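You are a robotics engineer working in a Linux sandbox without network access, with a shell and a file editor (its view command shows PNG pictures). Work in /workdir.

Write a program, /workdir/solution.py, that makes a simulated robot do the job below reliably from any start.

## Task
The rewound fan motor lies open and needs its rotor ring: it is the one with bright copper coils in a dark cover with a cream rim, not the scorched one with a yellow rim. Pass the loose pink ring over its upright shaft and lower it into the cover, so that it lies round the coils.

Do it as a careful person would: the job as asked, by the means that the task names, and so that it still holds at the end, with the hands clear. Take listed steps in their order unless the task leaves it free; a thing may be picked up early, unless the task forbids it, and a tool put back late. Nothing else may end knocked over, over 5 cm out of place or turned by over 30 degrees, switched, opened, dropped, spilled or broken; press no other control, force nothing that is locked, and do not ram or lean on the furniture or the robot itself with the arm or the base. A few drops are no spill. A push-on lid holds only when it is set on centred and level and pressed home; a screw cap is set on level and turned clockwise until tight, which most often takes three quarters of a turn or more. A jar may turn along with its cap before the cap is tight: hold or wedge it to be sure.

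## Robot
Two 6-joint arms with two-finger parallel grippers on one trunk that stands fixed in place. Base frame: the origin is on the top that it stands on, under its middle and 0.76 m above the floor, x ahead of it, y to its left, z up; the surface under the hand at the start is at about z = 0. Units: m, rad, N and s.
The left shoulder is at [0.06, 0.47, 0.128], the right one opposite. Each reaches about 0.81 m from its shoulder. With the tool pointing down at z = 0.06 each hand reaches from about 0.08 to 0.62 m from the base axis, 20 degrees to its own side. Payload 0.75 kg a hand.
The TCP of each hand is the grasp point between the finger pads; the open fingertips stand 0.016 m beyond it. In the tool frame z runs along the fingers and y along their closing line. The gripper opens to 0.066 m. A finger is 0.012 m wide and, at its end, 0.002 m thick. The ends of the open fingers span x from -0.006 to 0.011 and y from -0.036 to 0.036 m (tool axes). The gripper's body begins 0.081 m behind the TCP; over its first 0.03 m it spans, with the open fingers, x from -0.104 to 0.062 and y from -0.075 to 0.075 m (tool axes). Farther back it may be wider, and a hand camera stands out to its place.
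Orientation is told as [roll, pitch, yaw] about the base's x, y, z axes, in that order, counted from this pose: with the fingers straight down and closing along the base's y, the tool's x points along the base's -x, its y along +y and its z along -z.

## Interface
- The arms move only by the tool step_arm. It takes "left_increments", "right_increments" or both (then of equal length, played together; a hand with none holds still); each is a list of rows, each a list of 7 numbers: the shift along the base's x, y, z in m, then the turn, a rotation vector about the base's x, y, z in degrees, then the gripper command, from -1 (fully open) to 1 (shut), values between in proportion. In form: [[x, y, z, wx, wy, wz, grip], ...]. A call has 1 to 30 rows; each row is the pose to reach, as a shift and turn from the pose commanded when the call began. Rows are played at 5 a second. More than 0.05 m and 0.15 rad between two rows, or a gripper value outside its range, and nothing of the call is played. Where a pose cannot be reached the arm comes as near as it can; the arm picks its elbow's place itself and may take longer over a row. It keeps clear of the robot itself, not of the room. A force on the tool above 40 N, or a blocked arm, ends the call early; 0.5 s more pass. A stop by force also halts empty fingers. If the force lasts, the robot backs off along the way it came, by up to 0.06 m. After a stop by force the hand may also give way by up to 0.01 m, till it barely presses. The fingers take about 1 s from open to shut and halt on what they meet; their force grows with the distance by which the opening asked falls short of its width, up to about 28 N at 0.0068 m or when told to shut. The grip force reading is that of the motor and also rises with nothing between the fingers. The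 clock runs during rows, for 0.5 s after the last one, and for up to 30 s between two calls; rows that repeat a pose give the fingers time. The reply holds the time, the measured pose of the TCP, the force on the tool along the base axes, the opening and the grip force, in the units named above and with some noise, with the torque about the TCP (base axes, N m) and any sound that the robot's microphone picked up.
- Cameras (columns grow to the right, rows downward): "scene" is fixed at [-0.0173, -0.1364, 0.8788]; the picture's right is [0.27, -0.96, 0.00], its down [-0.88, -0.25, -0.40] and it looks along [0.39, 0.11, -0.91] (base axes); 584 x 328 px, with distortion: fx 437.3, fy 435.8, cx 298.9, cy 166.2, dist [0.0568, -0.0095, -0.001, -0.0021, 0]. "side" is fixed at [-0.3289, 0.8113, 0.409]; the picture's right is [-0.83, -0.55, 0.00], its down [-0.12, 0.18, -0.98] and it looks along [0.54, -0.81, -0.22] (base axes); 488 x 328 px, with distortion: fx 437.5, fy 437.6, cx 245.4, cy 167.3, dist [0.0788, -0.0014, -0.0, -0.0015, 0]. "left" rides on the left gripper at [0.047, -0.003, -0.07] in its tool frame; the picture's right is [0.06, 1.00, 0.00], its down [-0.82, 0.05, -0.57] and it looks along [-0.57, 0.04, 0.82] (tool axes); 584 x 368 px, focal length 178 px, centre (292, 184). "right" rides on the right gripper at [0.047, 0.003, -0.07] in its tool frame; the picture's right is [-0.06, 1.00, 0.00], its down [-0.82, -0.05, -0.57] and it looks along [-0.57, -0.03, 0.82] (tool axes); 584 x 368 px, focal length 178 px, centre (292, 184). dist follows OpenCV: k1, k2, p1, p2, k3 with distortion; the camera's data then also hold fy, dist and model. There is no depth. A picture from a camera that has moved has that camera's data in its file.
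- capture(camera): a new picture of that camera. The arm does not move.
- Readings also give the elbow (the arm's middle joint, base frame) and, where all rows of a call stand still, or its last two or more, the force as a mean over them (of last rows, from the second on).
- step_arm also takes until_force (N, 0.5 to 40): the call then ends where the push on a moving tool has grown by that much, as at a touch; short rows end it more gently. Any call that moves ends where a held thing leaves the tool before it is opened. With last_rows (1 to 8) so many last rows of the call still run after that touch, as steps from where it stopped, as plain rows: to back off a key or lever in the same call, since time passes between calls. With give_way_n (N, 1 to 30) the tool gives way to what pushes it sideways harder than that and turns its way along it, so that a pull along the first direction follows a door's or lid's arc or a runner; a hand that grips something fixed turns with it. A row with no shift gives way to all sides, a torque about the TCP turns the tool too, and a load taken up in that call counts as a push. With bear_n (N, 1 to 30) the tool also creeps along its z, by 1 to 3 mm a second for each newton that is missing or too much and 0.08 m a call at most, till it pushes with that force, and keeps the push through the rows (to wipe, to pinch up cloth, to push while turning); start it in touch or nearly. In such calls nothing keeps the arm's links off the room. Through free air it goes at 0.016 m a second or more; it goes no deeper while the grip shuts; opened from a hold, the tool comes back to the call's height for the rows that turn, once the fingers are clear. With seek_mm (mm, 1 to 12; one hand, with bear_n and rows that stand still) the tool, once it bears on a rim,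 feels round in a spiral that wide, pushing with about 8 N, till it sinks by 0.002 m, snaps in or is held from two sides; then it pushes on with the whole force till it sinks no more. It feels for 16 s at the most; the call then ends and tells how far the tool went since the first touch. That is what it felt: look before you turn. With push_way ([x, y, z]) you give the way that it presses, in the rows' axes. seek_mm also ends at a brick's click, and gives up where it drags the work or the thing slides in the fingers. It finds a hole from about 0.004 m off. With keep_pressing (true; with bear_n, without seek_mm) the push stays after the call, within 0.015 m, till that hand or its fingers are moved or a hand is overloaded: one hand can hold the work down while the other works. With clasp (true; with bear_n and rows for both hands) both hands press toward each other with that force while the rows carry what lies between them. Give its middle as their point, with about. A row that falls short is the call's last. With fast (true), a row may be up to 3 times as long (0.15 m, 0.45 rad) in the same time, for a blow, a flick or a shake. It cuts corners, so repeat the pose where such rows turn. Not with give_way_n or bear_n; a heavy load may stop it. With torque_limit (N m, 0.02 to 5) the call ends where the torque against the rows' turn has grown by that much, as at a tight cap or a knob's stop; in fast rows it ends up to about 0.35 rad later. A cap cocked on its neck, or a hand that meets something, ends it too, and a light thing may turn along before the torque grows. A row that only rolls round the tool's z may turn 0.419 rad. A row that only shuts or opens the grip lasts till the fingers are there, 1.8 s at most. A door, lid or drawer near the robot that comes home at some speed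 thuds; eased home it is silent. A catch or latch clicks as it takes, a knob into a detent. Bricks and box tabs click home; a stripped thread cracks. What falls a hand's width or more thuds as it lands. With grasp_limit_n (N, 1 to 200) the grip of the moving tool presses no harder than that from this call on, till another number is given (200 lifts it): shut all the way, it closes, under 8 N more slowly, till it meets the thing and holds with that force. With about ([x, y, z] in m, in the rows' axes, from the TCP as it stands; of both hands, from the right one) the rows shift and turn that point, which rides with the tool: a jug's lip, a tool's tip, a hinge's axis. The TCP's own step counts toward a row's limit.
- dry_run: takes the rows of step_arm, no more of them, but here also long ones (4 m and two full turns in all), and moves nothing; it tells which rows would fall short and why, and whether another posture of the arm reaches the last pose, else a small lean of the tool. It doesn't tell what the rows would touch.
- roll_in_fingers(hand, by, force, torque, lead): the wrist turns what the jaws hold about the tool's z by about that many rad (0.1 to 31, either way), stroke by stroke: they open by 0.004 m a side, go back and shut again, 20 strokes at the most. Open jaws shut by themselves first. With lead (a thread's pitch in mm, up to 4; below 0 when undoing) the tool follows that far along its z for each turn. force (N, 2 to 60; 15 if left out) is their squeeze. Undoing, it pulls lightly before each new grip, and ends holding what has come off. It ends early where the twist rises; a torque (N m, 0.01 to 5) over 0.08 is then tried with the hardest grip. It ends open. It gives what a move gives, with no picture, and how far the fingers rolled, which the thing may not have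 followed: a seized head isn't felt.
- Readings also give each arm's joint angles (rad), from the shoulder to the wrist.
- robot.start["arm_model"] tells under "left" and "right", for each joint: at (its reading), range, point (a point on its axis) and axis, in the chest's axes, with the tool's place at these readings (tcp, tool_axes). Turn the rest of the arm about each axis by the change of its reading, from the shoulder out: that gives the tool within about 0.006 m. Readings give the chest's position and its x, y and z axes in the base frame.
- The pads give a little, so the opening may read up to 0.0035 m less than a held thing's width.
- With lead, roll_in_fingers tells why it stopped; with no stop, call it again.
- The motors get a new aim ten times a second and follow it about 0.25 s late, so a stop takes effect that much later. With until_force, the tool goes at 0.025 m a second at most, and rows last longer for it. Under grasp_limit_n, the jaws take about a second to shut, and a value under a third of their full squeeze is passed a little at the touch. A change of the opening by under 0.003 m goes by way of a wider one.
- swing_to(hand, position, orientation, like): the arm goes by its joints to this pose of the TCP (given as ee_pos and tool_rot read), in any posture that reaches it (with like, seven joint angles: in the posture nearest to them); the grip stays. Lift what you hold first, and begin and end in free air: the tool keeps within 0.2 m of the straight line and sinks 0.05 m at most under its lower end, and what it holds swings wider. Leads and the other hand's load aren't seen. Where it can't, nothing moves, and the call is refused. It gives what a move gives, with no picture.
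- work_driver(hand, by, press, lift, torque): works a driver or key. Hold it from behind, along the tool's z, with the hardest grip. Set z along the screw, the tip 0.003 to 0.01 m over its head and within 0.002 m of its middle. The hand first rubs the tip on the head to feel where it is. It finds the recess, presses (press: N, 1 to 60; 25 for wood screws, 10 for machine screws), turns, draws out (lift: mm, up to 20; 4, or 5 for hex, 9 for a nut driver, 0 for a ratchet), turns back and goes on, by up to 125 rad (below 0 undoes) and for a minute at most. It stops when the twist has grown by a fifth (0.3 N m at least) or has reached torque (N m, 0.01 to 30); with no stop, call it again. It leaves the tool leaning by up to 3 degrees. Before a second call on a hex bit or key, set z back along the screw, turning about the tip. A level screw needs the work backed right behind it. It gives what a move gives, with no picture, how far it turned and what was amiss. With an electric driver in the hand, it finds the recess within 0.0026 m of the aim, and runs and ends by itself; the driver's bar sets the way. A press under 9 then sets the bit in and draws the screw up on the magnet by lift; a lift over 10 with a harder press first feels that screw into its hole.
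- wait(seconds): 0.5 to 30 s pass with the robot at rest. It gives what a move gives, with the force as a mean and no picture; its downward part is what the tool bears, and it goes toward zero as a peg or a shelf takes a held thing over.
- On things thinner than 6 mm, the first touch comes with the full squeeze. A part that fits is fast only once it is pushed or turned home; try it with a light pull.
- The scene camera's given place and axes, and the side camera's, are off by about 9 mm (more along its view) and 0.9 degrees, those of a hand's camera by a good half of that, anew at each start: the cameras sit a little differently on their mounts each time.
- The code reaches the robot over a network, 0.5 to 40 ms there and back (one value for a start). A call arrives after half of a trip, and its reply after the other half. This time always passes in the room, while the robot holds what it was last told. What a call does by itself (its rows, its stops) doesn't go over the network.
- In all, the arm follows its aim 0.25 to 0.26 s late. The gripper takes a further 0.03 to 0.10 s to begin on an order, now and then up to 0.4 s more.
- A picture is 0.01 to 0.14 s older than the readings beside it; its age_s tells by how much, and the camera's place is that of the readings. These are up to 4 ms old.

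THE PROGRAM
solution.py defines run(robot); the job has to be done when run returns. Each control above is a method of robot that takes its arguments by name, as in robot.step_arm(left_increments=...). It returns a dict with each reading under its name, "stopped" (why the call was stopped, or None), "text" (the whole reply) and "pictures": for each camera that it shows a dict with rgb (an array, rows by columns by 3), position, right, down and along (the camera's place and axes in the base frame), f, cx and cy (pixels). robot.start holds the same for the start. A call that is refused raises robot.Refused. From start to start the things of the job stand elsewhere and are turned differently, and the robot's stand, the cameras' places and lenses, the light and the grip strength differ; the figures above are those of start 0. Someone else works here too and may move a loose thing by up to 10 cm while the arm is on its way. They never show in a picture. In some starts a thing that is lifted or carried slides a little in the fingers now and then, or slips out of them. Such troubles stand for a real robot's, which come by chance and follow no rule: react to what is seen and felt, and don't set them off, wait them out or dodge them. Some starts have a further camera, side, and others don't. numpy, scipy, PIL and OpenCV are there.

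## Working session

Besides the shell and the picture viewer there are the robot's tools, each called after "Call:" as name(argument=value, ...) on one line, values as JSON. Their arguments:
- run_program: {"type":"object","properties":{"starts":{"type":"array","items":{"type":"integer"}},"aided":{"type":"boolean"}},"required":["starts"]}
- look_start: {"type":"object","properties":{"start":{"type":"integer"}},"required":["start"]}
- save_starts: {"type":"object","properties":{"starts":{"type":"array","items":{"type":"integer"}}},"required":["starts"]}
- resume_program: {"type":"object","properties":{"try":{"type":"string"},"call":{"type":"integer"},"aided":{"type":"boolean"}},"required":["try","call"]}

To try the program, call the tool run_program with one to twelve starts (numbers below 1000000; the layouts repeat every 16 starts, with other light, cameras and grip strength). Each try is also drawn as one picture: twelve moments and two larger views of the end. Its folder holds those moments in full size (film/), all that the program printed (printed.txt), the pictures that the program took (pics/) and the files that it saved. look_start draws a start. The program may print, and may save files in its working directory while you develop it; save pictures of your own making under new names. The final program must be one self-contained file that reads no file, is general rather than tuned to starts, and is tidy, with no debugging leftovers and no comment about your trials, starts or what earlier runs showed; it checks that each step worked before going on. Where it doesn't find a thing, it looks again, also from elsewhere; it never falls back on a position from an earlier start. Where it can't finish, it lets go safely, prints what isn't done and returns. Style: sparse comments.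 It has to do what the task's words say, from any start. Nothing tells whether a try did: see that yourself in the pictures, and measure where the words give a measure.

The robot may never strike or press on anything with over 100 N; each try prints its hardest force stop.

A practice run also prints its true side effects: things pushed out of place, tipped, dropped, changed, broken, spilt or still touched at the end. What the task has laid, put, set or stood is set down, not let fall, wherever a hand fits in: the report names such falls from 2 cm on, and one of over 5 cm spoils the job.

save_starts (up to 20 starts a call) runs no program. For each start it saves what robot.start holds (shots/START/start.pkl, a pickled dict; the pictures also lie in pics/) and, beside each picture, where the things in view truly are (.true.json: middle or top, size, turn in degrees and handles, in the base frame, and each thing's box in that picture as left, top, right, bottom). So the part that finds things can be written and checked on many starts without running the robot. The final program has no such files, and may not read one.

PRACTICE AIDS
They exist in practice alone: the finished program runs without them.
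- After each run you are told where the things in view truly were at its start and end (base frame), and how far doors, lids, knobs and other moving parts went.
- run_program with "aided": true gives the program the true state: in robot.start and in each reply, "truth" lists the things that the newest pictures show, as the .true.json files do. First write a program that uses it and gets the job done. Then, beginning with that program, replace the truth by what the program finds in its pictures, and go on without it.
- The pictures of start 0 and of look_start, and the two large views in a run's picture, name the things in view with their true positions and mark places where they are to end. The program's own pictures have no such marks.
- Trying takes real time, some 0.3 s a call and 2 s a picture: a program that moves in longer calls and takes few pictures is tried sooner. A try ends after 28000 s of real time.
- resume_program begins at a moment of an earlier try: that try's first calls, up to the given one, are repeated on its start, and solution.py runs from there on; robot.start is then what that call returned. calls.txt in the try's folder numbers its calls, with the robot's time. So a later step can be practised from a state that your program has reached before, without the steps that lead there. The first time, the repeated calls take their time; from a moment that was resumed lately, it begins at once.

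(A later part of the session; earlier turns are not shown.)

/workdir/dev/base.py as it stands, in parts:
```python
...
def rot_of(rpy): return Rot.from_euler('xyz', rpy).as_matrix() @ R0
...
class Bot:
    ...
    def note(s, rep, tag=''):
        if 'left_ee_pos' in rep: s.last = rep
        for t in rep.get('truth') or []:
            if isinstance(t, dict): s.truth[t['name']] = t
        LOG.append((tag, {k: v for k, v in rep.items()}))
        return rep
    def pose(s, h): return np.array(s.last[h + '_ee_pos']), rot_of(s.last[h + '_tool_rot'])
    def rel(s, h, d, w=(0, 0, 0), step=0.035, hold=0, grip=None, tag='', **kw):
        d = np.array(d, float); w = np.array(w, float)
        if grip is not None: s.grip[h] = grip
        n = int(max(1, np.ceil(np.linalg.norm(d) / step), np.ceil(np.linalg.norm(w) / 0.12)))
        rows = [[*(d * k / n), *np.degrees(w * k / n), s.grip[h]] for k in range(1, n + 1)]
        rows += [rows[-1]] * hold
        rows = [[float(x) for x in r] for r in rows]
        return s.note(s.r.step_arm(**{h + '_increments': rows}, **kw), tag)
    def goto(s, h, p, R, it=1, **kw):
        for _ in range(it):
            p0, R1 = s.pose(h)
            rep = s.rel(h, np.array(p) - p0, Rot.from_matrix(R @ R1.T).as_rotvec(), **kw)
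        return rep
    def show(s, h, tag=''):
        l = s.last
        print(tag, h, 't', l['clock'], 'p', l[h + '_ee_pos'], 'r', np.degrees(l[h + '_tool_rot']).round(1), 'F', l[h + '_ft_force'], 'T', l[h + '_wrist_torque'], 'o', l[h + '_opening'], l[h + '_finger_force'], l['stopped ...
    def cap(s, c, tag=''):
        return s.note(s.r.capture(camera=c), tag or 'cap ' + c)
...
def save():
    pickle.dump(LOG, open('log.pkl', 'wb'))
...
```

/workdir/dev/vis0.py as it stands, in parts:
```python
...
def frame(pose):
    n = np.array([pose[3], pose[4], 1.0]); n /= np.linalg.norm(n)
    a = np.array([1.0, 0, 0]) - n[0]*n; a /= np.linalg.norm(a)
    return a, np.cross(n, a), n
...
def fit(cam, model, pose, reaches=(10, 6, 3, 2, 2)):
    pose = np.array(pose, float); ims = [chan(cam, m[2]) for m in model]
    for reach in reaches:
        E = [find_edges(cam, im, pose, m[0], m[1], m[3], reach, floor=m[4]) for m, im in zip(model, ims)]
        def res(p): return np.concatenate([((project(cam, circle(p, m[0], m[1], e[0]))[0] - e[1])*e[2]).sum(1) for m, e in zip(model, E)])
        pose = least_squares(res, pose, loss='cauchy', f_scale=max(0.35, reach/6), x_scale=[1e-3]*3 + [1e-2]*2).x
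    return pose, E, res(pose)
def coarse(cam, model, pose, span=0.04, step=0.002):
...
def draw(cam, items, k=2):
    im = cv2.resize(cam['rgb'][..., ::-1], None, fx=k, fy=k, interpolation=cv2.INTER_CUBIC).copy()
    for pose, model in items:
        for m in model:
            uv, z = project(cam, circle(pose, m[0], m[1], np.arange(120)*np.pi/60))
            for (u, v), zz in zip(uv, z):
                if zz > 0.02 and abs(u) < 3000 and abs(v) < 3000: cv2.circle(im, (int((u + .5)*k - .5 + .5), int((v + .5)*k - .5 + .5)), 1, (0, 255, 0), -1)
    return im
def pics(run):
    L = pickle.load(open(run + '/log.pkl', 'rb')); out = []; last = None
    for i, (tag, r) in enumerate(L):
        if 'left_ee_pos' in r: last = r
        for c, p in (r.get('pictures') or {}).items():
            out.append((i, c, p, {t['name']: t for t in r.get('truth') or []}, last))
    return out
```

Call:
run_program(starts=[0], aided=true)

```text
start 0: the program ran to its end; ended at 124 s after 121 calls; force stops 1, the hardest at 47 N; side effects: none; picture: runs/004_start0/film.png
truly, at the start (base frame, m): old fan rotor ring middle [0.351, -0.204, 0.012], turned 89.0 degrees; rewound fan bottom cover middle [0.34, 0.02, 0.018], turned 90.0 degrees; rewound fan stator middle [0.34, 0.02, 0.077], turned 90.0 degrees; plastic tub middle [0.35, -0.41, 0.043], turned 90.0 degrees; thin screwdriver middle [0.471, 0.076, 0.006], turned -143.0 degrees; hexagonal pot middle [0.493, 0.165, 0.02], turned 96.0 degrees; slot insulating paper middle [0.5, -0.212, 0.0]; grey fan top cover middle [0.308, 0.322, 0.073], turned 130.0 degrees; combination pliers handle middle [0.42, 0.257, 0.007], turned to 0.0 degrees (shut 0.0, open 32.0); leather wallet middle [0.528, -0.312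, 0.014], turned 76.0 degrees; combination pliers middle [0.401, 0.264, 0.007], turned -144.0 degrees; grey fan stator middle [0.308, 0.322, 0.093], turned 130.0 degrees; grey fan bottom cover middle [0.308, 0.322, 0.034], turned 130.0 degrees; short screwdriver middle [0.474, 0.252, 0.01], turned -128.0 degrees; finned motor housing middle [0.592, -0.085, 0.067], turned 90.0 degrees; notebook middle [0.34, 0.359, 0.008], turned 50.0 degrees
truly, at the end (base frame, m): old fan rotor ring middle [0.335, -0.221, 0.012], turned 103.0 degrees; rewound fan bottom cover middle [0.34, 0.02, 0.018], turned 90.0 degrees; plastic tub middle [0.35, -0.41, 0.043], turned 90.0 degrees; slot insulating paper middle [0.5, -0.212, 0.0]; leather wallet middle [0.528, -0.312, 0.014], turned 76.0 degrees; grey fan top cover middle [0.308, 0.322, 0.073], turned 130.0 degrees; grey fan stator middle [0.308, 0.322, 0.093], turned 130.0 degrees; grey fan bottom cover middle [0.308, 0.322, 0.034], turned 130.0 degrees; notebook middle [0.34, 0.359, 0.008], turned 50.0 degrees; combination pliers middle [0.401, 0.264, 0.007], turned -144.0 degrees; combination pliers handle middle [0.42, 0.257, 0.007], turned to 0.0 degrees (shut 0.0, open 32.0); rewound fan stator middle [0.34, 0.02, 0.077], turned 90.0 degrees; finned motor housing middle [0.592, -0.085, 0.067], turned 90.0 degrees; burnt fan stator middle [0.61, -0.47, 0.077], turned 110.0 degrees; burnt fan bottom cover middle [0.61, -0.47, 0.018], turned 110.0 degrees; hexagonal pot middle [0.493, 0.165, 0.02], turned 96.0 degrees
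truly, parts that move: combination pliers handle turns from 0 (shut) to 32 (open) degrees: 0 at the start, 0 to 0 on the way, 0 at the end
.1  0.2  0.3] F [-0.6, -1.0, 3.1] T [0.08, -0.23, 0.01] o 0.0332 0.1 None
shut right t 56.2 p [0.3399, -0.2775, 0.0291] r [-0.1  0.4  0.2] F [-2.0, -2.0, 3.5] T [0.29, -0.14, -0.04] o 0.009 27.9 None
up right t 58.5 p [0.3364, -0.2794, 0.0801] r [-0.9  1.6  0. ] F [2.5, 1.6, 6.2] T [-0.24, 0.16, 0.05] o 0.0002 21.2 stopped in row 8 (right hand): the held thing left the tool; the commanded pose is now the measured one
[0.331, -0.21, 0.012] 0

0.034 0.01 0 right t 67.0 p [0.3375, -0.2744, 0.0327] r [0.1 0.4 0.1] F [-2.3, -3.1, 3.3] T [0.16, -0.18, 0.01] o 0.0332 0.0 None
shut right t 68.8 p [0.3371, -0.2741, 0.0324] r [0.  0.4 0.2] F [1.6, 0.0, 5.4] T [0.06, 0.27, 0.02] o 0.0093 27.9 None
up right t 71.0 p [0.3333, -0.2762, 0.0881] r [-1.2  1.9 -0.1] F [-1.5, -1.5, -8.5] T [0.15, -0.23, 0.01] o 0.0111 0.0 None
[0.33, -0.215, 0.012] 0

0.022 0.035 0 right t 78.8 p [0.3306, -0.2883, 0.0195] r [-0.2  0.3 -0.1] F [-5.3, -4.0, 0.8] T [0.17, -0.27, -0.03] o 0.0331 0.1 None
shut right t 80.6 p [0.3305, -0.2882, 0.0195] r [-0.3  0.4  0.4] F [-5.4, -3.8, 0.8] T [0.41, -0.28, -0.03] o 0.0089 28.1 None
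up right t 81.5 p [0.3283, -0.2905, 0.0707] r [-1.9  2.5  0.3] F [0.1, -0.7, -13.2] T [-0.2, -0.14, -0.03] o 0.0105 27.8 None
[0.328, -0.22, 0.049] 11

0.026 0.01 20 right t 91.2 p [0.3383, -0.2898, 0.0243] r [-0.5 20.2  0. ] F [-4.9, -2.3, 0.8] T [0.18, -0.17, -0.06] o 0.0329 0.1 None
shut right t 92.9 p [0.3382, -0.2896, 0.0243] r [-0.5 20.2  0. ] F [-4.1, -3.0, 2.8] T [0.29, -0.29, -0.09] o 0.0093 28.0 None
up right t 95.1 p [0.3354, -0.2925, 0.0771] r [-2.4 22.4 -0.9] F [-0.4, -0.5, -14.8] T [-0.18, -0.29, -0.08] o 0.0096 28.3 None
[0.33, -0.22, 0.061] 4

0.026 0.035 20 right t 104.3 p [0.3395, -0.2918, 0.0236] r [ 0.  20.4  0.1] F [-6.8, -4.6, 1.7] T [0.1, -0.32, 0.04] o 0.0331 0.2 None
shut right t 106.0 p [0.3382, -0.2923, 0.0231] r [-0.2 21.   0. ] F [-9.6, -5.5, 0.9] T [0.24, -0.36, -0.05] o 0.0091 27.6 None
up right t 107.0 p [0.338, -0.292, 0.0805] r [-1.  22.4 -0.3] F [-2.0, -0.2, -7.4] T [0.15, -0.17, -0.02] o 0.0001 19.5 None
[0.332, -0.221, 0.012] 0

0.031 0.01 20 right t 114.5 p [0.3386, -0.2942, 0.0295] r [-0.2 20.6  0.1] F [-12.1, -5.5, -0.7] T [0.03, -0.33, 0.03] o 0.033 0.0 None
shut right t 116.2 p [0.3387, -0.2939, 0.0296] r [-0.3 20.6  0. ] F [-3.5, -3.9, 2.0] T [0.1, 0.19, -0.06] o 0.0093 27.6 None
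up right t 118.4 p [0.3379, -0.2951, 0.0825] r [-1.8 22.5 -0.9] F [0.8, -0.2, -13.3] T [-0.1, -0.32, -0.04] o 0.0114 28.0 None
[0.33, -0.23, 0.039] 20
```

```bash
cd /workdir; cut -c1-170 runs/004_start0/printed.txt | sed -e 's/right //' -e 's/None//' | head -30
```

```text
0.026 0.01 0 t 6.1 p [0.3534, -0.2763, 0.0241] r [-0.3  0.  -0.4] F [-2.0, -2.3, 3.1] T [0.22, -0.23, -0.02] o 0.0331 0.0 
shut t 7.8 p [0.3527, -0.2765, 0.0237] r [-0.4  0.3 -0.1] F [-5.3, -5.0, 2.1] T [0.31, -0.25, -0.08] o 0.0107 27.6 
up t 10.0 p [0.3475, -0.2802, 0.0748] r [-2.2  2.8  0. ] F [-0.1, 0.1, -15.5] T [-0.27, -0.27, -0.03] o 0.0109 28.0 
[0.343, -0.209, 0.054] 7

0.026 0.02 0 t 19.0 p [0.3472, -0.2791, 0.0226] r [-0.3  0.5  0.1] F [-11.0, -6.8, 0.6] T [0.16, -0.29, -0.04] o 0.0325 0.0 
shut t 20.8 p [0.3484, -0.279, 0.0229] r [-0.1  0.7 -0.3] F [-8.7, -5.6, -0.7] T [0.21, -0.26, -0.08] o 0.0105 27.7 
up t 22.1 p [0.3465, -0.2819, 0.0738] r [-2.   2.8  0. ] F [0.2, 0.0, -14.3] T [-0.17, -0.18, -0.07] o 0.0109 28.3 
[0.339, -0.21, 0.057] 5

0.026 0.035 0 t 31.4 p [0.3469, -0.2779, 0.0237] r [0.  0.4 0.1] F [3.1, 2.1, 2.9] T [-0.17, 0.13, 0.03] o 0.0326 0.1 
shut t 33.1 p [0.3469, -0.278, 0.0237] r [-0.1  0.4 -0.5] F [-3.0, -2.6, 1.7] T [0.18, -0.14, -0.19] o 0.0091 27.7 
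up t 34.1 p [0.3424, -0.28, 0.0743] r [-1.9  2.6 -0.1] F [0.7, -0.6, -14.2] T [-0.25, -0.25, -0.06] o 0.011 28.6 
[0.33, -0.211, 0.045] 10

0.026 0.035 0 t 43.1 p [0.3364, -0.2782, 0.0234] r [-0.4  0.6  0. ] F [-4.5, -3.5, 0.0] T [0.26, -0.21, -0.01] o 0.0332 0.0 
shut t 44.8 p [0.3371, -0.2781, 0.0233] r [-0.1  0.4 -0.1] F [3.5, 3.9, 3.8] T [-0.17, 0.29, 0.15] o 0.0092 27.9 
up t 45.8 p [0.3338, -0.2805, 0.0793] r [-1.6  2.4 -0.4] F [-0.8, -0.8, -13.9] T [-0.16, -0.19, -0.05] o 0.0106 27.8 
[0.332, -0.21, 0.054] 11

0.031 0.01 0 t 54.5 p [0.3406, -0.2776, 0.0299] r [-0.1  0.2  0.3] F [-0.6, -1.0, 3.1] T [0.08, -0.23, 0.01] o 0.0332 0.1 
shut t 56.2 p [0.3399, -0.2775, 0.0291] r [-0.1  0.4  0.2] F [-2.0, -2.0, 3.5] T [0.29, -0.14, -0.04] o 0.009 27.9 
up t 58.5 p [0.3364, -0.2794, 0.0801] r [-0.9  1.6  0. ] F [2.5, 1.6, 6.2] T [-0.24, 0.16, 0.05] o 0.0002 21.2 stopped in row 8 (right hand): the held thing left th
[0.331, -0.21, 0.012] 0

0.034 0.01 0 t 67.0 p [0.3375, -0.2744, 0.0327] r [0.1 0.4 0.1] F [-2.3, -3.1, 3.3] T [0.16, -0.18, 0.01] o 0.0332 0.0 
shut t 68.8 p [0.3371, -0.2741, 0.0324] r [0.  0.4 0.2] F [1.6, 0.0, 5.4] T [0.06, 0.27, 0.02] o 0.0093 27.9 
up t 71.0 p [0.3333, -0.2762, 0.0881] r [-1.2  1.9 -0.1] F [-1.5, -1.5, -8.5] T [0.15, -0.23, 0.01] o 0.0111 0.0 
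[0.33, -0.215, 0.012] 0
```

```bash
cd /workdir; cat > dev/an4.py <<'E'
import sys; sys.path.insert(0,'dev')
from vis0 import *
from base import rot_of
np.set_printoptions(precision=1, suppress=True, linewidth=200)
RING=[(0.0807,0,(3,-2,0),-1,25),(0.069,0,(3,-2,0),1,25)]
V=[p for p in pics(sys.argv[1]) if p[1]=='right'][1:]
ims=[]
for i,c,cam,T,last in V:
    p=np.array(last['right_ee_pos']); R=rot_of(last['right_tool_rot']); t=T['old fan rotor ring']
    best=None
    for tl in (0,0.1,0.2,0.3):
        c0=[p[0]-0.005,p[1]+0.072,p[2]-0.012-tl*0.075,0,tl]
        q=coarse(cam,RING,c0,0.012); f=fit(cam,RING,q); sc=(abs(f[2])<0.7).sum()
        if best is None or sc>best[0]: best=(sc,f)
    sc,f=best; n=frame(f[0])[2]; cl=R.T@(f[0][:3]-p); nl=R.T@n
    e=np.array([0,-1.,0]); e-=nl*(e@nl); e/=np.linalg.norm(e)
    print(i,sc,'tcp z %.1f'%(p[2]*1000),'c in tool',cl*1000,'grip pt',(cl+0.075*e)*1000,'n',np.degrees(nl[:2]),'open',last['right_opening'],t['centre'],t['tilt'])
    ims.append(draw(cam,[(f[0],RING)],1))
cv2.imwrite('dev/m.png',np.vstack([np.hstack([ims[i],ims[i+1]]) for i in (0,4,12,14)]))
E
python3 dev/an4.py runs/004_start0; grep -n "force\|stop" runs/004_start0/calls.txt | head; python3 - <<'E'
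import pickle
L=pickle.load(open('/workdir/runs/004_start0/log.pkl','rb'))
for i,(tag,r) in enumerate(L):
    if r['stopped']: print(i,r['stopped'], r['right_ee_pos'], r['right_ft_force'])
E
```

```text
8 62 tcp z 23.7 c in tool [ 2.1 70.  46.4] grip pt [-4.  -0.5 21.4] n [-12.7  19.7] open 0.0107 [0.351, -0.204, 0.012] 0
10 52 tcp z 74.8 c in tool [ 0.4 74.5  7.3] grip pt [ 0.5  0.2 -3. ] n [0.6 7.9] open 0.0109 [0.343, -0.209, 0.054] 7
20 54 tcp z 22.9 c in tool [ 3.6 68.6 46.3] grip pt [-0.6 -0.6 17.6] n [-7.7 22.1] open 0.0105 [0.343, -0.206, 0.012] 0
22 42 tcp z 73.8 c in tool [ 4.7 73.2  7.4] grip pt [ 4.7 -1.7  2.9] n [0.2 3.4] open 0.0109 [0.339, -0.21, 0.057] 5
32 47 tcp z 23.7 c in tool [ 4.8 63.4 49.1] grip pt [ 2.9 -1.7 12. ] n [-2.5 28.4] open 0.0091 [0.337, -0.206, 0.012] 0
34 51 tcp z 74.3 c in tool [ 9.4 71.3 11.1] grip pt [ 9.4 -3.   0.6] n [0.4 8. ] open 0.011 [0.33, -0.211, 0.045] 10
44 59 tcp z 23.3 c in tool [ 0.  74.   7.5] grip pt [-0.1 -1.  10.5] n [ 2.9 -2.3] open 0.0092 [0.336, -0.206, 0.012] 0
46 71 tcp z 79.3 c in tool [ 0.4 75.6 19.2] grip pt [0.9 1.4 8.2] n [2.7 8.5] open 0.0106 [0.332, -0.21, 0.054] 11
56 57 tcp z 29.1 c in tool [-1.1 65.7 53.3] grip pt [-6.  -2.1 21.7] n [-7.9 24.4] open 0.009 [0.338, -0.206, 0.012] 0
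58 82 tcp z 80.1 c in tool [ 0.5 73.3 60.4] grip pt [ 0.5 -1.7 60. ] n [2.5 0.3] open 0.0002 [0.331, -0.21, 0.012] 0
68 64 tcp z 32.4 c in tool [-1.  73.5 16.7] grip pt [-1.1 -1.5 19.8] n [ 2.4 -2.4] open 0.0093 [0.336, -0.202, 0.012] 0
70 78 tcp z 88.1 c in tool [-1.2 61.6 74.7] grip pt [ -5.8 -11.5  91. ] n [ 15.4 -12.9] open 0.0111 [0.33, -0.215, 0.012] 0
80 49 tcp z 19.5 c in tool [-1.8 73.9  3.9] grip pt [-2.  -1.   7.1] n [ 3.1 -2.5] open 0.0089 [0.33, -0.216, 0.012] 0
82 69 tcp z 70.7 c in tool [-4.  76.5 14.8] grip pt [-3.8  2.3  4.2] n [1.4 8.1] open 0.0105 [0.328, -0.22, 0.049] 11
92 77 tcp z 24.3 c in tool [ 2.2 73.  14.6] grip pt [ 1.3 -2.  16.8] n [22.7 -1.8] open 0.0093 [0.332, -0.217, 0.012] 0
94 75 tcp z 77.1 c in tool [ 1.7 73.7 19.3] grip pt [-0.4 -1.1 24.1] n [22.5 -4. ] open 0.0096 [0.33, -0.22, 0.061] 4
104 98 tcp z 23.1 c in tool [ 0.2 73.4 13.7] grip pt [ 0.3 -1.6 13.4] n [22.   0.2] open 0.0091 [0.334, -0.219, 0.012] 0
106 96 tcp z 80.5 c in tool [-16.9  72.5  70.1] grip pt [-22.4  -1.6  80.4] n [26.5 -8.9] open 0.0001 [0.332, -0.221, 0.012] 0
116 89 tcp z 29.6 c in tool [ 1.5 73.1 19.4] grip pt [-0.2 -1.8 23.1] n [23.3 -3.1] open 0.0093 [0.332, -0.221, 0.012] 0
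118 98 tcp z 82.5 c in tool [-8.2 70.9 44.1] grip pt [ 0.4 -0.7 23.3] n [20.9 17.1] open 0.0114 [0.33, -0.23, 0.039] 20
57 stopped in row 8 (right hand): the held thing left the tool; the commanded pose is now the measured one [0.3364, -0.2794, 0.0801] [2.5, 1.6, 6.2]
59 stopped in row 7 (right hand): the force on the tool passed its limit at 47 N (the readings are from after the stop); the commanded pose is now the measured one [0.3432, -0.2754, 0.0411] [1.2, 1.1, 2.0]
71 stopped in row 3 (right hand): the held thing left the tool; the commanded pose is now the measured one [0.3336, -0.2759, 0.0828] [-6.1, -4.3, -4.8]
107 stopped in row 2 (right hand): the held thing left the tool; the commanded pose is now the measured one [0.3372, -0.2925, 0.0796] [-5.5, -3.2, -3.4]
```

View /workdir/dev/m.png

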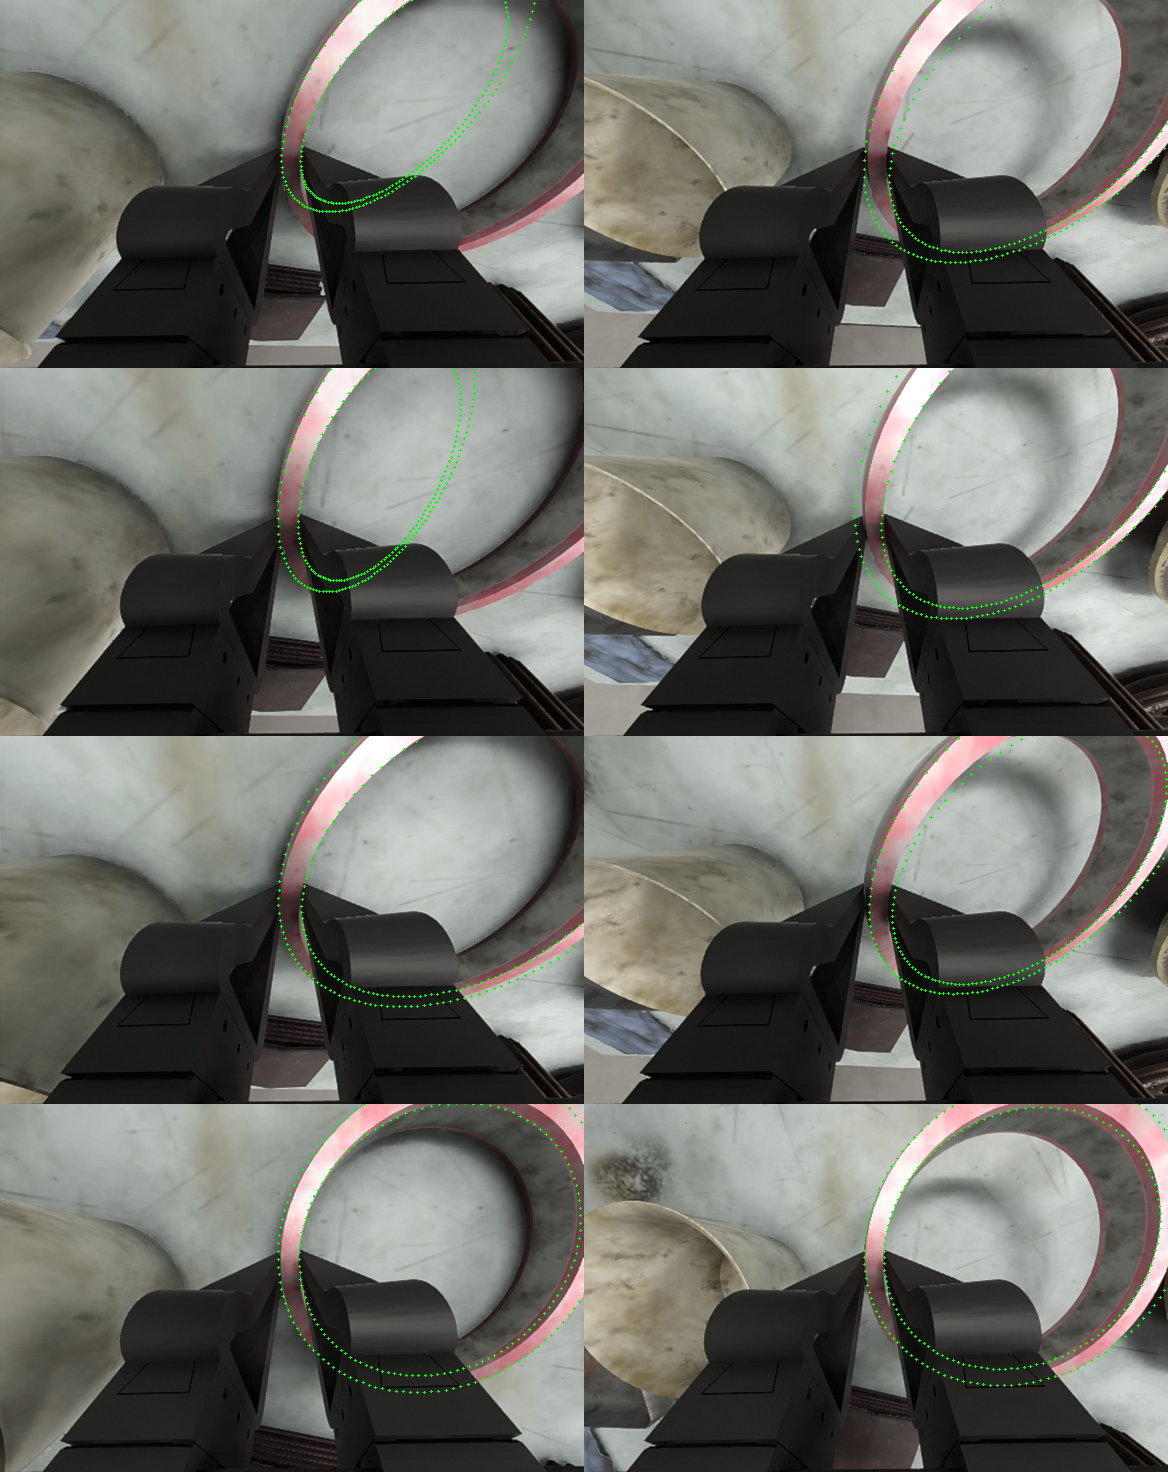

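```bash
cd /workdir; cat > dev/e4.py <<'E'
def run(robot):
    b = Bot(robot)
    try:
        b.goto('left', [0.25, 0.22, 0.26], rot_of([0, 0, 0]))
        for lean in (0, 20):
            z0 = None
            for depth, step in ((0.022, 0.035), (0.016, 0.035), (0.012, 0.035), (0.012, 0.01), (0.009, 0.01)):
                g = np.array(b.T()['centre']) + [0.003, -0.072, 0]
                R = rot_of([0, np.radians(lean), 0])
                g[0] += 0.014 * np.sin(np.radians(lean))
                b.goto('right', [g[0], g[1], 0.05], R, it=2, grip=0.0)
                if z0 is None:
                    b.goto('right', [g[0], g[1], 0.022], R, it=2)
                    for k in range(9):
                        b.rel('right', [0, 0, -0.003]); b.show('right', 'down')
                        if b.last['right_ft_force'][2] > 13: break
                    z0 = b.pose('right')[0][2]; b.cap('right', 'table')
                    b.goto('right', [g[0], g[1], 0.04], R)
                b.goto('right', [g[0], g[1], z0 + 0.025 - depth], R, it=3); b.show('right', f'\n{depth} {step} {lean}')
                b.rel('right', [0, 0, 0], grip=1, hold=3); b.cap('right', 'shut')
                b.rel('right', [0, 0, 0.07], step=step); b.show('right', 'up'); b.cap('right', 'up'); print(b.T()['centre'], b.T()['tilt'], b.T()['foot_top_z'])
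                b.rel('right', [0.06, 0, 0], step=0.03); b.rel('right', [-0.06, 0, 0], step=0.03); b.cap('right', 'shake'); print(b.T()['centre'], b.T()['tilt'], b.T()['foot_top_z'])
                if b.last['right_opening'] > 0.004: b.rel('right', [0, 0, -0.064], step=0.01)
                b.rel('right', [0, 0, 0], grip=0, hold=2); b.rel('right', [0, 0, 0.04])
    finally:
        save()
E
cat dev/base.py dev/e4.py > solution.py
```

```text
(no output)
```

Call:
run_program(starts=[0], aided=true)

```text
start 0: the program ran to its end; ended at 146 s after 162 calls; force stops 0; side effects: none; picture: runs/005_start0/film.png
truly, at the start (base frame, m): old fan rotor ring middle [0.351, -0.204, 0.012], turned 89.0 degrees; rewound fan bottom cover middle [0.34, 0.02, 0.018], turned 90.0 degrees; rewound fan stator middle [0.34, 0.02, 0.077], turned 90.0 degrees; plastic tub middle [0.35, -0.41, 0.043], turned 90.0 degrees; thin screwdriver middle [0.471, 0.076, 0.006], turned -143.0 degrees; hexagonal pot middle [0.493, 0.165, 0.02], turned 96.0 degrees; slot insulating paper middle [0.5, -0.212, 0.0]; grey fan top cover middle [0.308, 0.322, 0.073], turned 130.0 degrees; combination pliers handle middle [0.42, 0.257, 0.007], turned to 0.0 degrees (shut 0.0, open 32.0); leather wallet middle [0.528, -0.312, 0.014], turned 76.0 degrees; combination pliers middle [0.401, 0.264, 0.007], turned -144.0 degrees; grey fan stator middle [0.308, 0.322, 0.093], turned 130.0 degrees; grey fan bottom cover middle [0.308, 0.322, 0.034], turned 130.0 degrees; short screwdriver middle [0.474, 0.252, 0.01], turned -128.0 degrees; finned motor housing middle [0.592, -0.085, 0.067], turned 90.0 degrees; notebook middle [0.34, 0.359, 0.008], turned 50.0 degrees
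truly, at the end (base frame, m): old fan rotor ring middle [0.323, -0.22, 0.012], turned 106.0 degrees; rewound fan bottom cover middle [0.34, 0.02, 0.018], turned 90.0 degrees; plastic tub middle [0.35, -0.41, 0.043], turned 90.0 degrees; slot insulating paper middle [0.5, -0.212, 0.0]; leather wallet middle [0.528, -0.312, 0.014], turned 76.0 degrees; grey fan top cover middle [0.308, 0.322, 0.073], turned 130.0 degrees; grey fan stator middle [0.308, 0.322, 0.093], turned 130.0 degrees; grey fan bottom cover middle [0.308, 0.322, 0.034], turned 130.0 degrees; notebook middle [0.34, 0.359, 0.008], turned 50.0 degrees; combination pliers middle [0.401, 0.264, 0.007], turned -144.0 degrees; combination pliers handle middle [0.42, 0.257, 0.007], turned to 0.0 degrees (shut 0.0, open 32.0); rewound fan stator middle [0.34, 0.02, 0.077], turned 90.0 degrees; finned motor housing middle [0.592, -0.085, 0.067], turned 90.0 degrees; burnt fan stator middle [0.61, -0.47, 0.077], turned 110.0 degrees; burnt fan bottom cover middle [0.61, -0.47, 0.018], turned 110.0 degrees; hexagonal pot middle [0.493, 0.165, 0.02], turned 96.0 degrees
truly, parts that move: combination pliers handle turns from 0 (shut) to 32 (open) degrees: 0 at the start, 0 to 0 on the way, 0 at the end
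4 p [0.2903, -0.263, 0.0301] r [-0.2  0.1  0.6] F [-2.3, 0.3, 2.5] T [0.14, -0.27, -0.01] o 0.0327 0.0 None
up right t 66.3 p [0.2852, -0.2688, 0.083] r [-2.4  2.4  0.3] F [1.1, -1.1, -14.7] T [-0.13, -0.18, -0.06] o 0.0099 27.9 None
[0.28, -0.2, 0.055] 8 [0.029, 0.082]
[0.287, -0.205, 0.041] 22 [-0.007, 0.089]
down right t 77.7 p [0.2953, -0.2669, 0.0182] r [ 0.2 19.8  0.1] F [2.7, 1.4, 6.1] T [-0.12, 0.26, 0.03] o 0.033 0.1 None
down right t 78.4 p [0.2948, -0.2676, 0.016] r [ 0.2 19.8  0. ] F [2.3, 1.4, 5.3] T [-0.09, 0.17, -0.01] o 0.033 0.1 None
down right t 79.1 p [0.2945, -0.2677, 0.014] r [ 0.  19.9  0. ] F [2.9, 2.6, 9.3] T [-0.25, 0.31, 0.09] o 0.033 0.1 None
down right t 79.9 p [0.2945, -0.2676, 0.0139] r [ 0.1 19.9  0. ] F [2.1, 0.6, 17.7] T [-0.56, 0.39, 0.16] o 0.0335 0.4 None

0.022 0.035 20 right t 82.8 p [0.2962, -0.2652, 0.0192] r [ 0.6 19.5  0.4] F [2.4, 3.3, 0.4] T [0.0, -0.32, 0.0] o 0.0334 0.2 None
up right t 85.6 p [0.2911, -0.2675, 0.0796] r [-0.3 21.   0. ] F [-1.3, -1.0, -7.6] T [0.23, -0.18, -0.04] o 0.0 0.0 None
[0.282, -0.197, 0.012] 0 [0.0, 0.025]
[0.282, -0.197, 0.012] 0 [0.0, 0.025]

0.016 0.035 20 right t 94.2 p [0.2895, -0.2682, 0.0213] r [ 0.  19.9  0.2] F [3.8, 4.0, 2.4] T [-0.06, -0.14, 0.01] o 0.033 0.1 None
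up right t 96.9 p [0.284, -0.2718, 0.0726] r [-1.6 22.3 -0.6] F [-1.3, 0.3, -13.9] T [-0.18, -0.21, -0.06] o 0.0105 27.5 None
[0.274, -0.201, 0.053] 9 [0.023, 0.083]
[0.28, -0.199, 0.058] 9 [0.028, 0.088]

0.012 0.035 20 right t 107.6 p [0.2886, -0.2695, 0.0255] r [-0.1 20.   0.1] F [3.0, 2.5, 4.0] T [-0.1, 0.02, 0.08] o 0.0334 0.0 None
up right t 110.3 p [0.2853, -0.2734, 0.0779] r [-2.3 22.3 -1.4] F [-1.1, -0.3, -14.3] T [-0.2, -0.19, -0.06] o 0.0101 28.2 None
[0.278, -0.203, 0.051] 9 [0.023, 0.08]
[0.283, -0.209, 0.039] 21 [-0.007, 0.084]

0.012 0.01 20 right t 121.4 p [0.2878, -0.2732, 0.024] r [-0.1 20.5 -0.2] F [-4.6, -2.3, 0.8] T [0.03, -0.02, 0.03] o 0.0332 0.0 None
up right t 125.3 p [0.2852, -0.2765, 0.0779] r [-2.3 22.4 -1.3] F [-0.2, -1.1, -14.1] T [-0.11, -0.25, -0.1] o 0.0094 28.0 None
[0.28, -0.205, 0.062] 4 [0.042, 0.083]
[0.319, -0.219, 0.012] 0 [0.0, 0.025]

0.009 0.01 20 right t 134.7 p [0.3263, -0.2912, 0.0288] r [ 0.  20.2  0.2] F [0.7, 0.7, 1.6] T [0.02, -0.25, -0.01] o 0.0332 0.1 None
up right t 138.6 p [0.3217, -0.2946, 0.0819] r [-2.1 22.8 -0.9] F [-0.7, -0.6, -14.9] T [-0.14, -0.26, -0.08] o 0.0113 28.5 None
[0.317, -0.225, 0.05] 14 [0.011, 0.088]
[0.321, -0.231, 0.042] 23 [-0.012, 0.095]
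```

```bash
cd /workdir; cut -c1-170 runs/005_start0/printed.txt | sed -e 's/right //' -e 's/None//' -e 's/ T \[[^]]*\]//' | head -42
```

```text
down t 6.3 p [0.3542, -0.2757, 0.0183] r [-0.3  0.  -0.2] F [3.4, 1.9, 5.9] o 0.0331 0.2 
down t 7.0 p [0.3547, -0.2752, 0.0161] r [-0.3  0.  -0.2] F [2.7, 0.4, 8.2] o 0.0331 0.0 
down t 7.7 p [0.3547, -0.275, 0.0159] r [-0.2 -0.1 -0.1] F [1.3, 0.2, 16.8] o 0.0325 0.0 

0.022 0.035 0 t 10.7 p [0.3561, -0.2752, 0.0232] r [ 0.5 -0.8 -0.1] F [1.4, 2.0, 3.6] o 0.0329 0.0 
up t 13.6 p [0.3511, -0.2772, 0.0799] r [-0.9  1.3 -0.1] F [-0.6, -1.8, -8.9] o 0.0001 22.2 
[0.307, -0.175, 0.012] 0 [0.0, 0.025]
[0.307, -0.175, 0.012] 0 [0.0, 0.025]

0.016 0.035 0 t 22.2 p [0.3072, -0.2492, 0.0212] r [-0.5  0.5 -0.3] F [-0.7, -1.8, -2.1] o 0.0327 0.0 
up t 24.9 p [0.3047, -0.2518, 0.0822] r [-1.3  1.3  0. ] F [-1.3, -0.8, -7.2] o 0.0154 0.1 
[0.301, -0.189, 0.013] 0 [0.0, 0.025]
[0.301, -0.189, 0.012] 0 [0.0, 0.025]

0.012 0.035 0 t 33.7 p [0.3027, -0.2608, 0.0267] r [-0.3  0.1  0.1] F [-2.7, -2.2, 1.5] o 0.0329 0.0 
up t 36.4 p [0.2963, -0.267, 0.081] r [-2.   2.4 -0.2] F [-0.4, 0.0, -14.3] o 0.0109 28.0 
[0.289, -0.196, 0.059] 6 [0.035, 0.083]
[0.295, -0.192, 0.064] 6 [0.041, 0.088]

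0.012 0.01 0 t 47.5 p [0.2988, -0.2617, 0.0278] r [-0.1  0.   0. ] F [-1.3, 0.4, 4.5] o 0.0324 0.0 
up t 51.5 p [0.2933, -0.2664, 0.0799] r [-2.1  2.5 -0.2] F [0.5, -0.4, -14.9] o 0.0098 28.4 
[0.283, -0.196, 0.059] 5 [0.037, 0.08]
[0.287, -0.193, 0.064] 5 [0.043, 0.085]

0.009 0.01 0 t 62.4 p [0.2903, -0.263, 0.0301] r [-0.2  0.1  0.6] F [-2.3, 0.3, 2.5] o 0.0327 0.0 
up t 66.3 p [0.2852, -0.2688, 0.083] r [-2.4  2.4  0.3] F [1.1, -1.1, -14.7] o 0.0099 27.9 
[0.28, -0.2, 0.055] 8 [0.029, 0.082]
[0.287, -0.205, 0.041] 22 [-0.007, 0.089]
down t 77.7 p [0.2953, -0.2669, 0.0182] r [ 0.2 19.8  0.1] F [2.7, 1.4, 6.1] o 0.033 0.1 
down t 78.4 p [0.2948, -0.2676, 0.016] r [ 0.2 19.8  0. ] F [2.3, 1.4, 5.3] o 0.033 0.1 
down t 79.1 p [0.2945, -0.2677, 0.014] r [ 0.  19.9  0. ] F [2.9, 2.6, 9.3] o 0.033 0.1 
down t 79.9 p [0.2945, -0.2676, 0.0139] r [ 0.1 19.9  0. ] F [2.1, 0.6, 17.7] o 0.0335 0.4 

0.022 0.035 20 t 82.8 p [0.2962, -0.2652, 0.0192] r [ 0.6 19.5  0.4] F [2.4, 3.3, 0.4] o 0.0334 0.2 
up t 85.6 p [0.2911, -0.2675, 0.0796] r [-0.3 21.   0. ] F [-1.3, -1.0, -7.6] o 0.0 0.0 
[0.282, -0.197, 0.012] 0 [0.0, 0.025]
[0.282, -0.197, 0.012] 0 [0.0, 0.025]

0.016 0.035 20 t 94.2 p [0.2895, -0.2682, 0.0213] r [ 0.  19.9  0.2] F [3.8, 4.0, 2.4] o 0.033 0.1 
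up t 96.9 p [0.284, -0.2718, 0.0726] r [-1.6 22.3 -0.6] F [-1.3, 0.3, -13.9] o 0.0105 27.5 
[0.274, -0.201, 0.053] 9 [0.023, 0.083]
[0.28, -0.199, 0.058] 9 [0.028, 0.088]
```

```bash
cd /workdir; cat > dev/e5.py <<'E'
def run(robot):
    b = Bot(robot)
    def slow(d, step):
        d = np.array(d, float); n = int(np.ceil(np.linalg.norm(d) / step / 30))
        for k in range(n): b.rel('right', d / n, step=step * 1.001)
    def rep(tag):
        b.cap('right', tag); t = b.T(); l = b.last
        print('  ', tag, 'dz %.0f' % (1000 * (t['centre'][2] - l['right_ee_pos'][2])), 'tilt', t['tilt'], 'h', round(1000 * (t['foot_top_z'][1] - t['foot_top_z'][0])), 'yaw', t['yaw'], 'r', np.degrees(l['right_tool_rot']).round(1), 'o', l['right_opening'], l['right_finger_force'], 'Fz', l['right_ft_force'][2], 'Tx', l['right_wrist_torque'][0])
    try:
        b.goto('left', [0.25, 0.3, 0.28], rot_of([0, 0, 0]))
        for lean in (0, 20):
            z0 = None
            for depth, step in ((0.023, 0.003), (0.023, 0.007), (0.017, 0.003)):
                g = np.array(b.T()['centre']) + [0.003, -0.072, 0]
                R = rot_of([0, np.radians(lean), 0])
                g[0] += 0.005 * np.sin(np.radians(lean))
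                b.goto('right', [g[0], g[1], 0.06], R, it=2, grip=0.0)
                if z0 is None:
                    b.goto('right', [g[0], g[1], 0.028], R, it=2)
                    for k in range(12):
                        b.rel('right', [0, 0, -0.003])
                        if b.last['right_ft_force'][2] > 13: break
                    z0 = b.pose('right')[0][2]
                    b.goto('right', [g[0], g[1], 0.04], R)
                b.goto('right', [g[0], g[1], z0 + 0.03 - depth], R, it=1)
                for k in range(10):
                    e = b.pose('right')[0][2] - (z0 + 0.025 - depth)
                    if e < 0.0005: break
                    b.rel('right', [0, 0, -max(0.001, 0.7 * e)])
                print(f'lean {lean} step {step} z0 {z0} depth', round(1000 * (z0 + 0.025 - b.pose('right')[0][2]), 1))
                b.rel('right', [0, 0, 0], grip=1, hold=3); rep('shut')
                slow([0, 0, 0.07], step); rep('up')
                slow([-0.06, 0.0, 0], step); slow([0.06, 0, 0], step); b.note(robot.wait(seconds=15)); rep('shake')
                slow([0, 0, -0.03], step); rep('down')
                if b.last['right_opening'] > 0.004: slow([0, 0, -0.034], step)
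                b.rel('right', [0, 0, 0], grip=0, hold=2); b.rel('right', [0, 0, 0.04])
    finally:
        save()
E
cat dev/base.py dev/e5.py > solution.py
```

```text
(no output)
```

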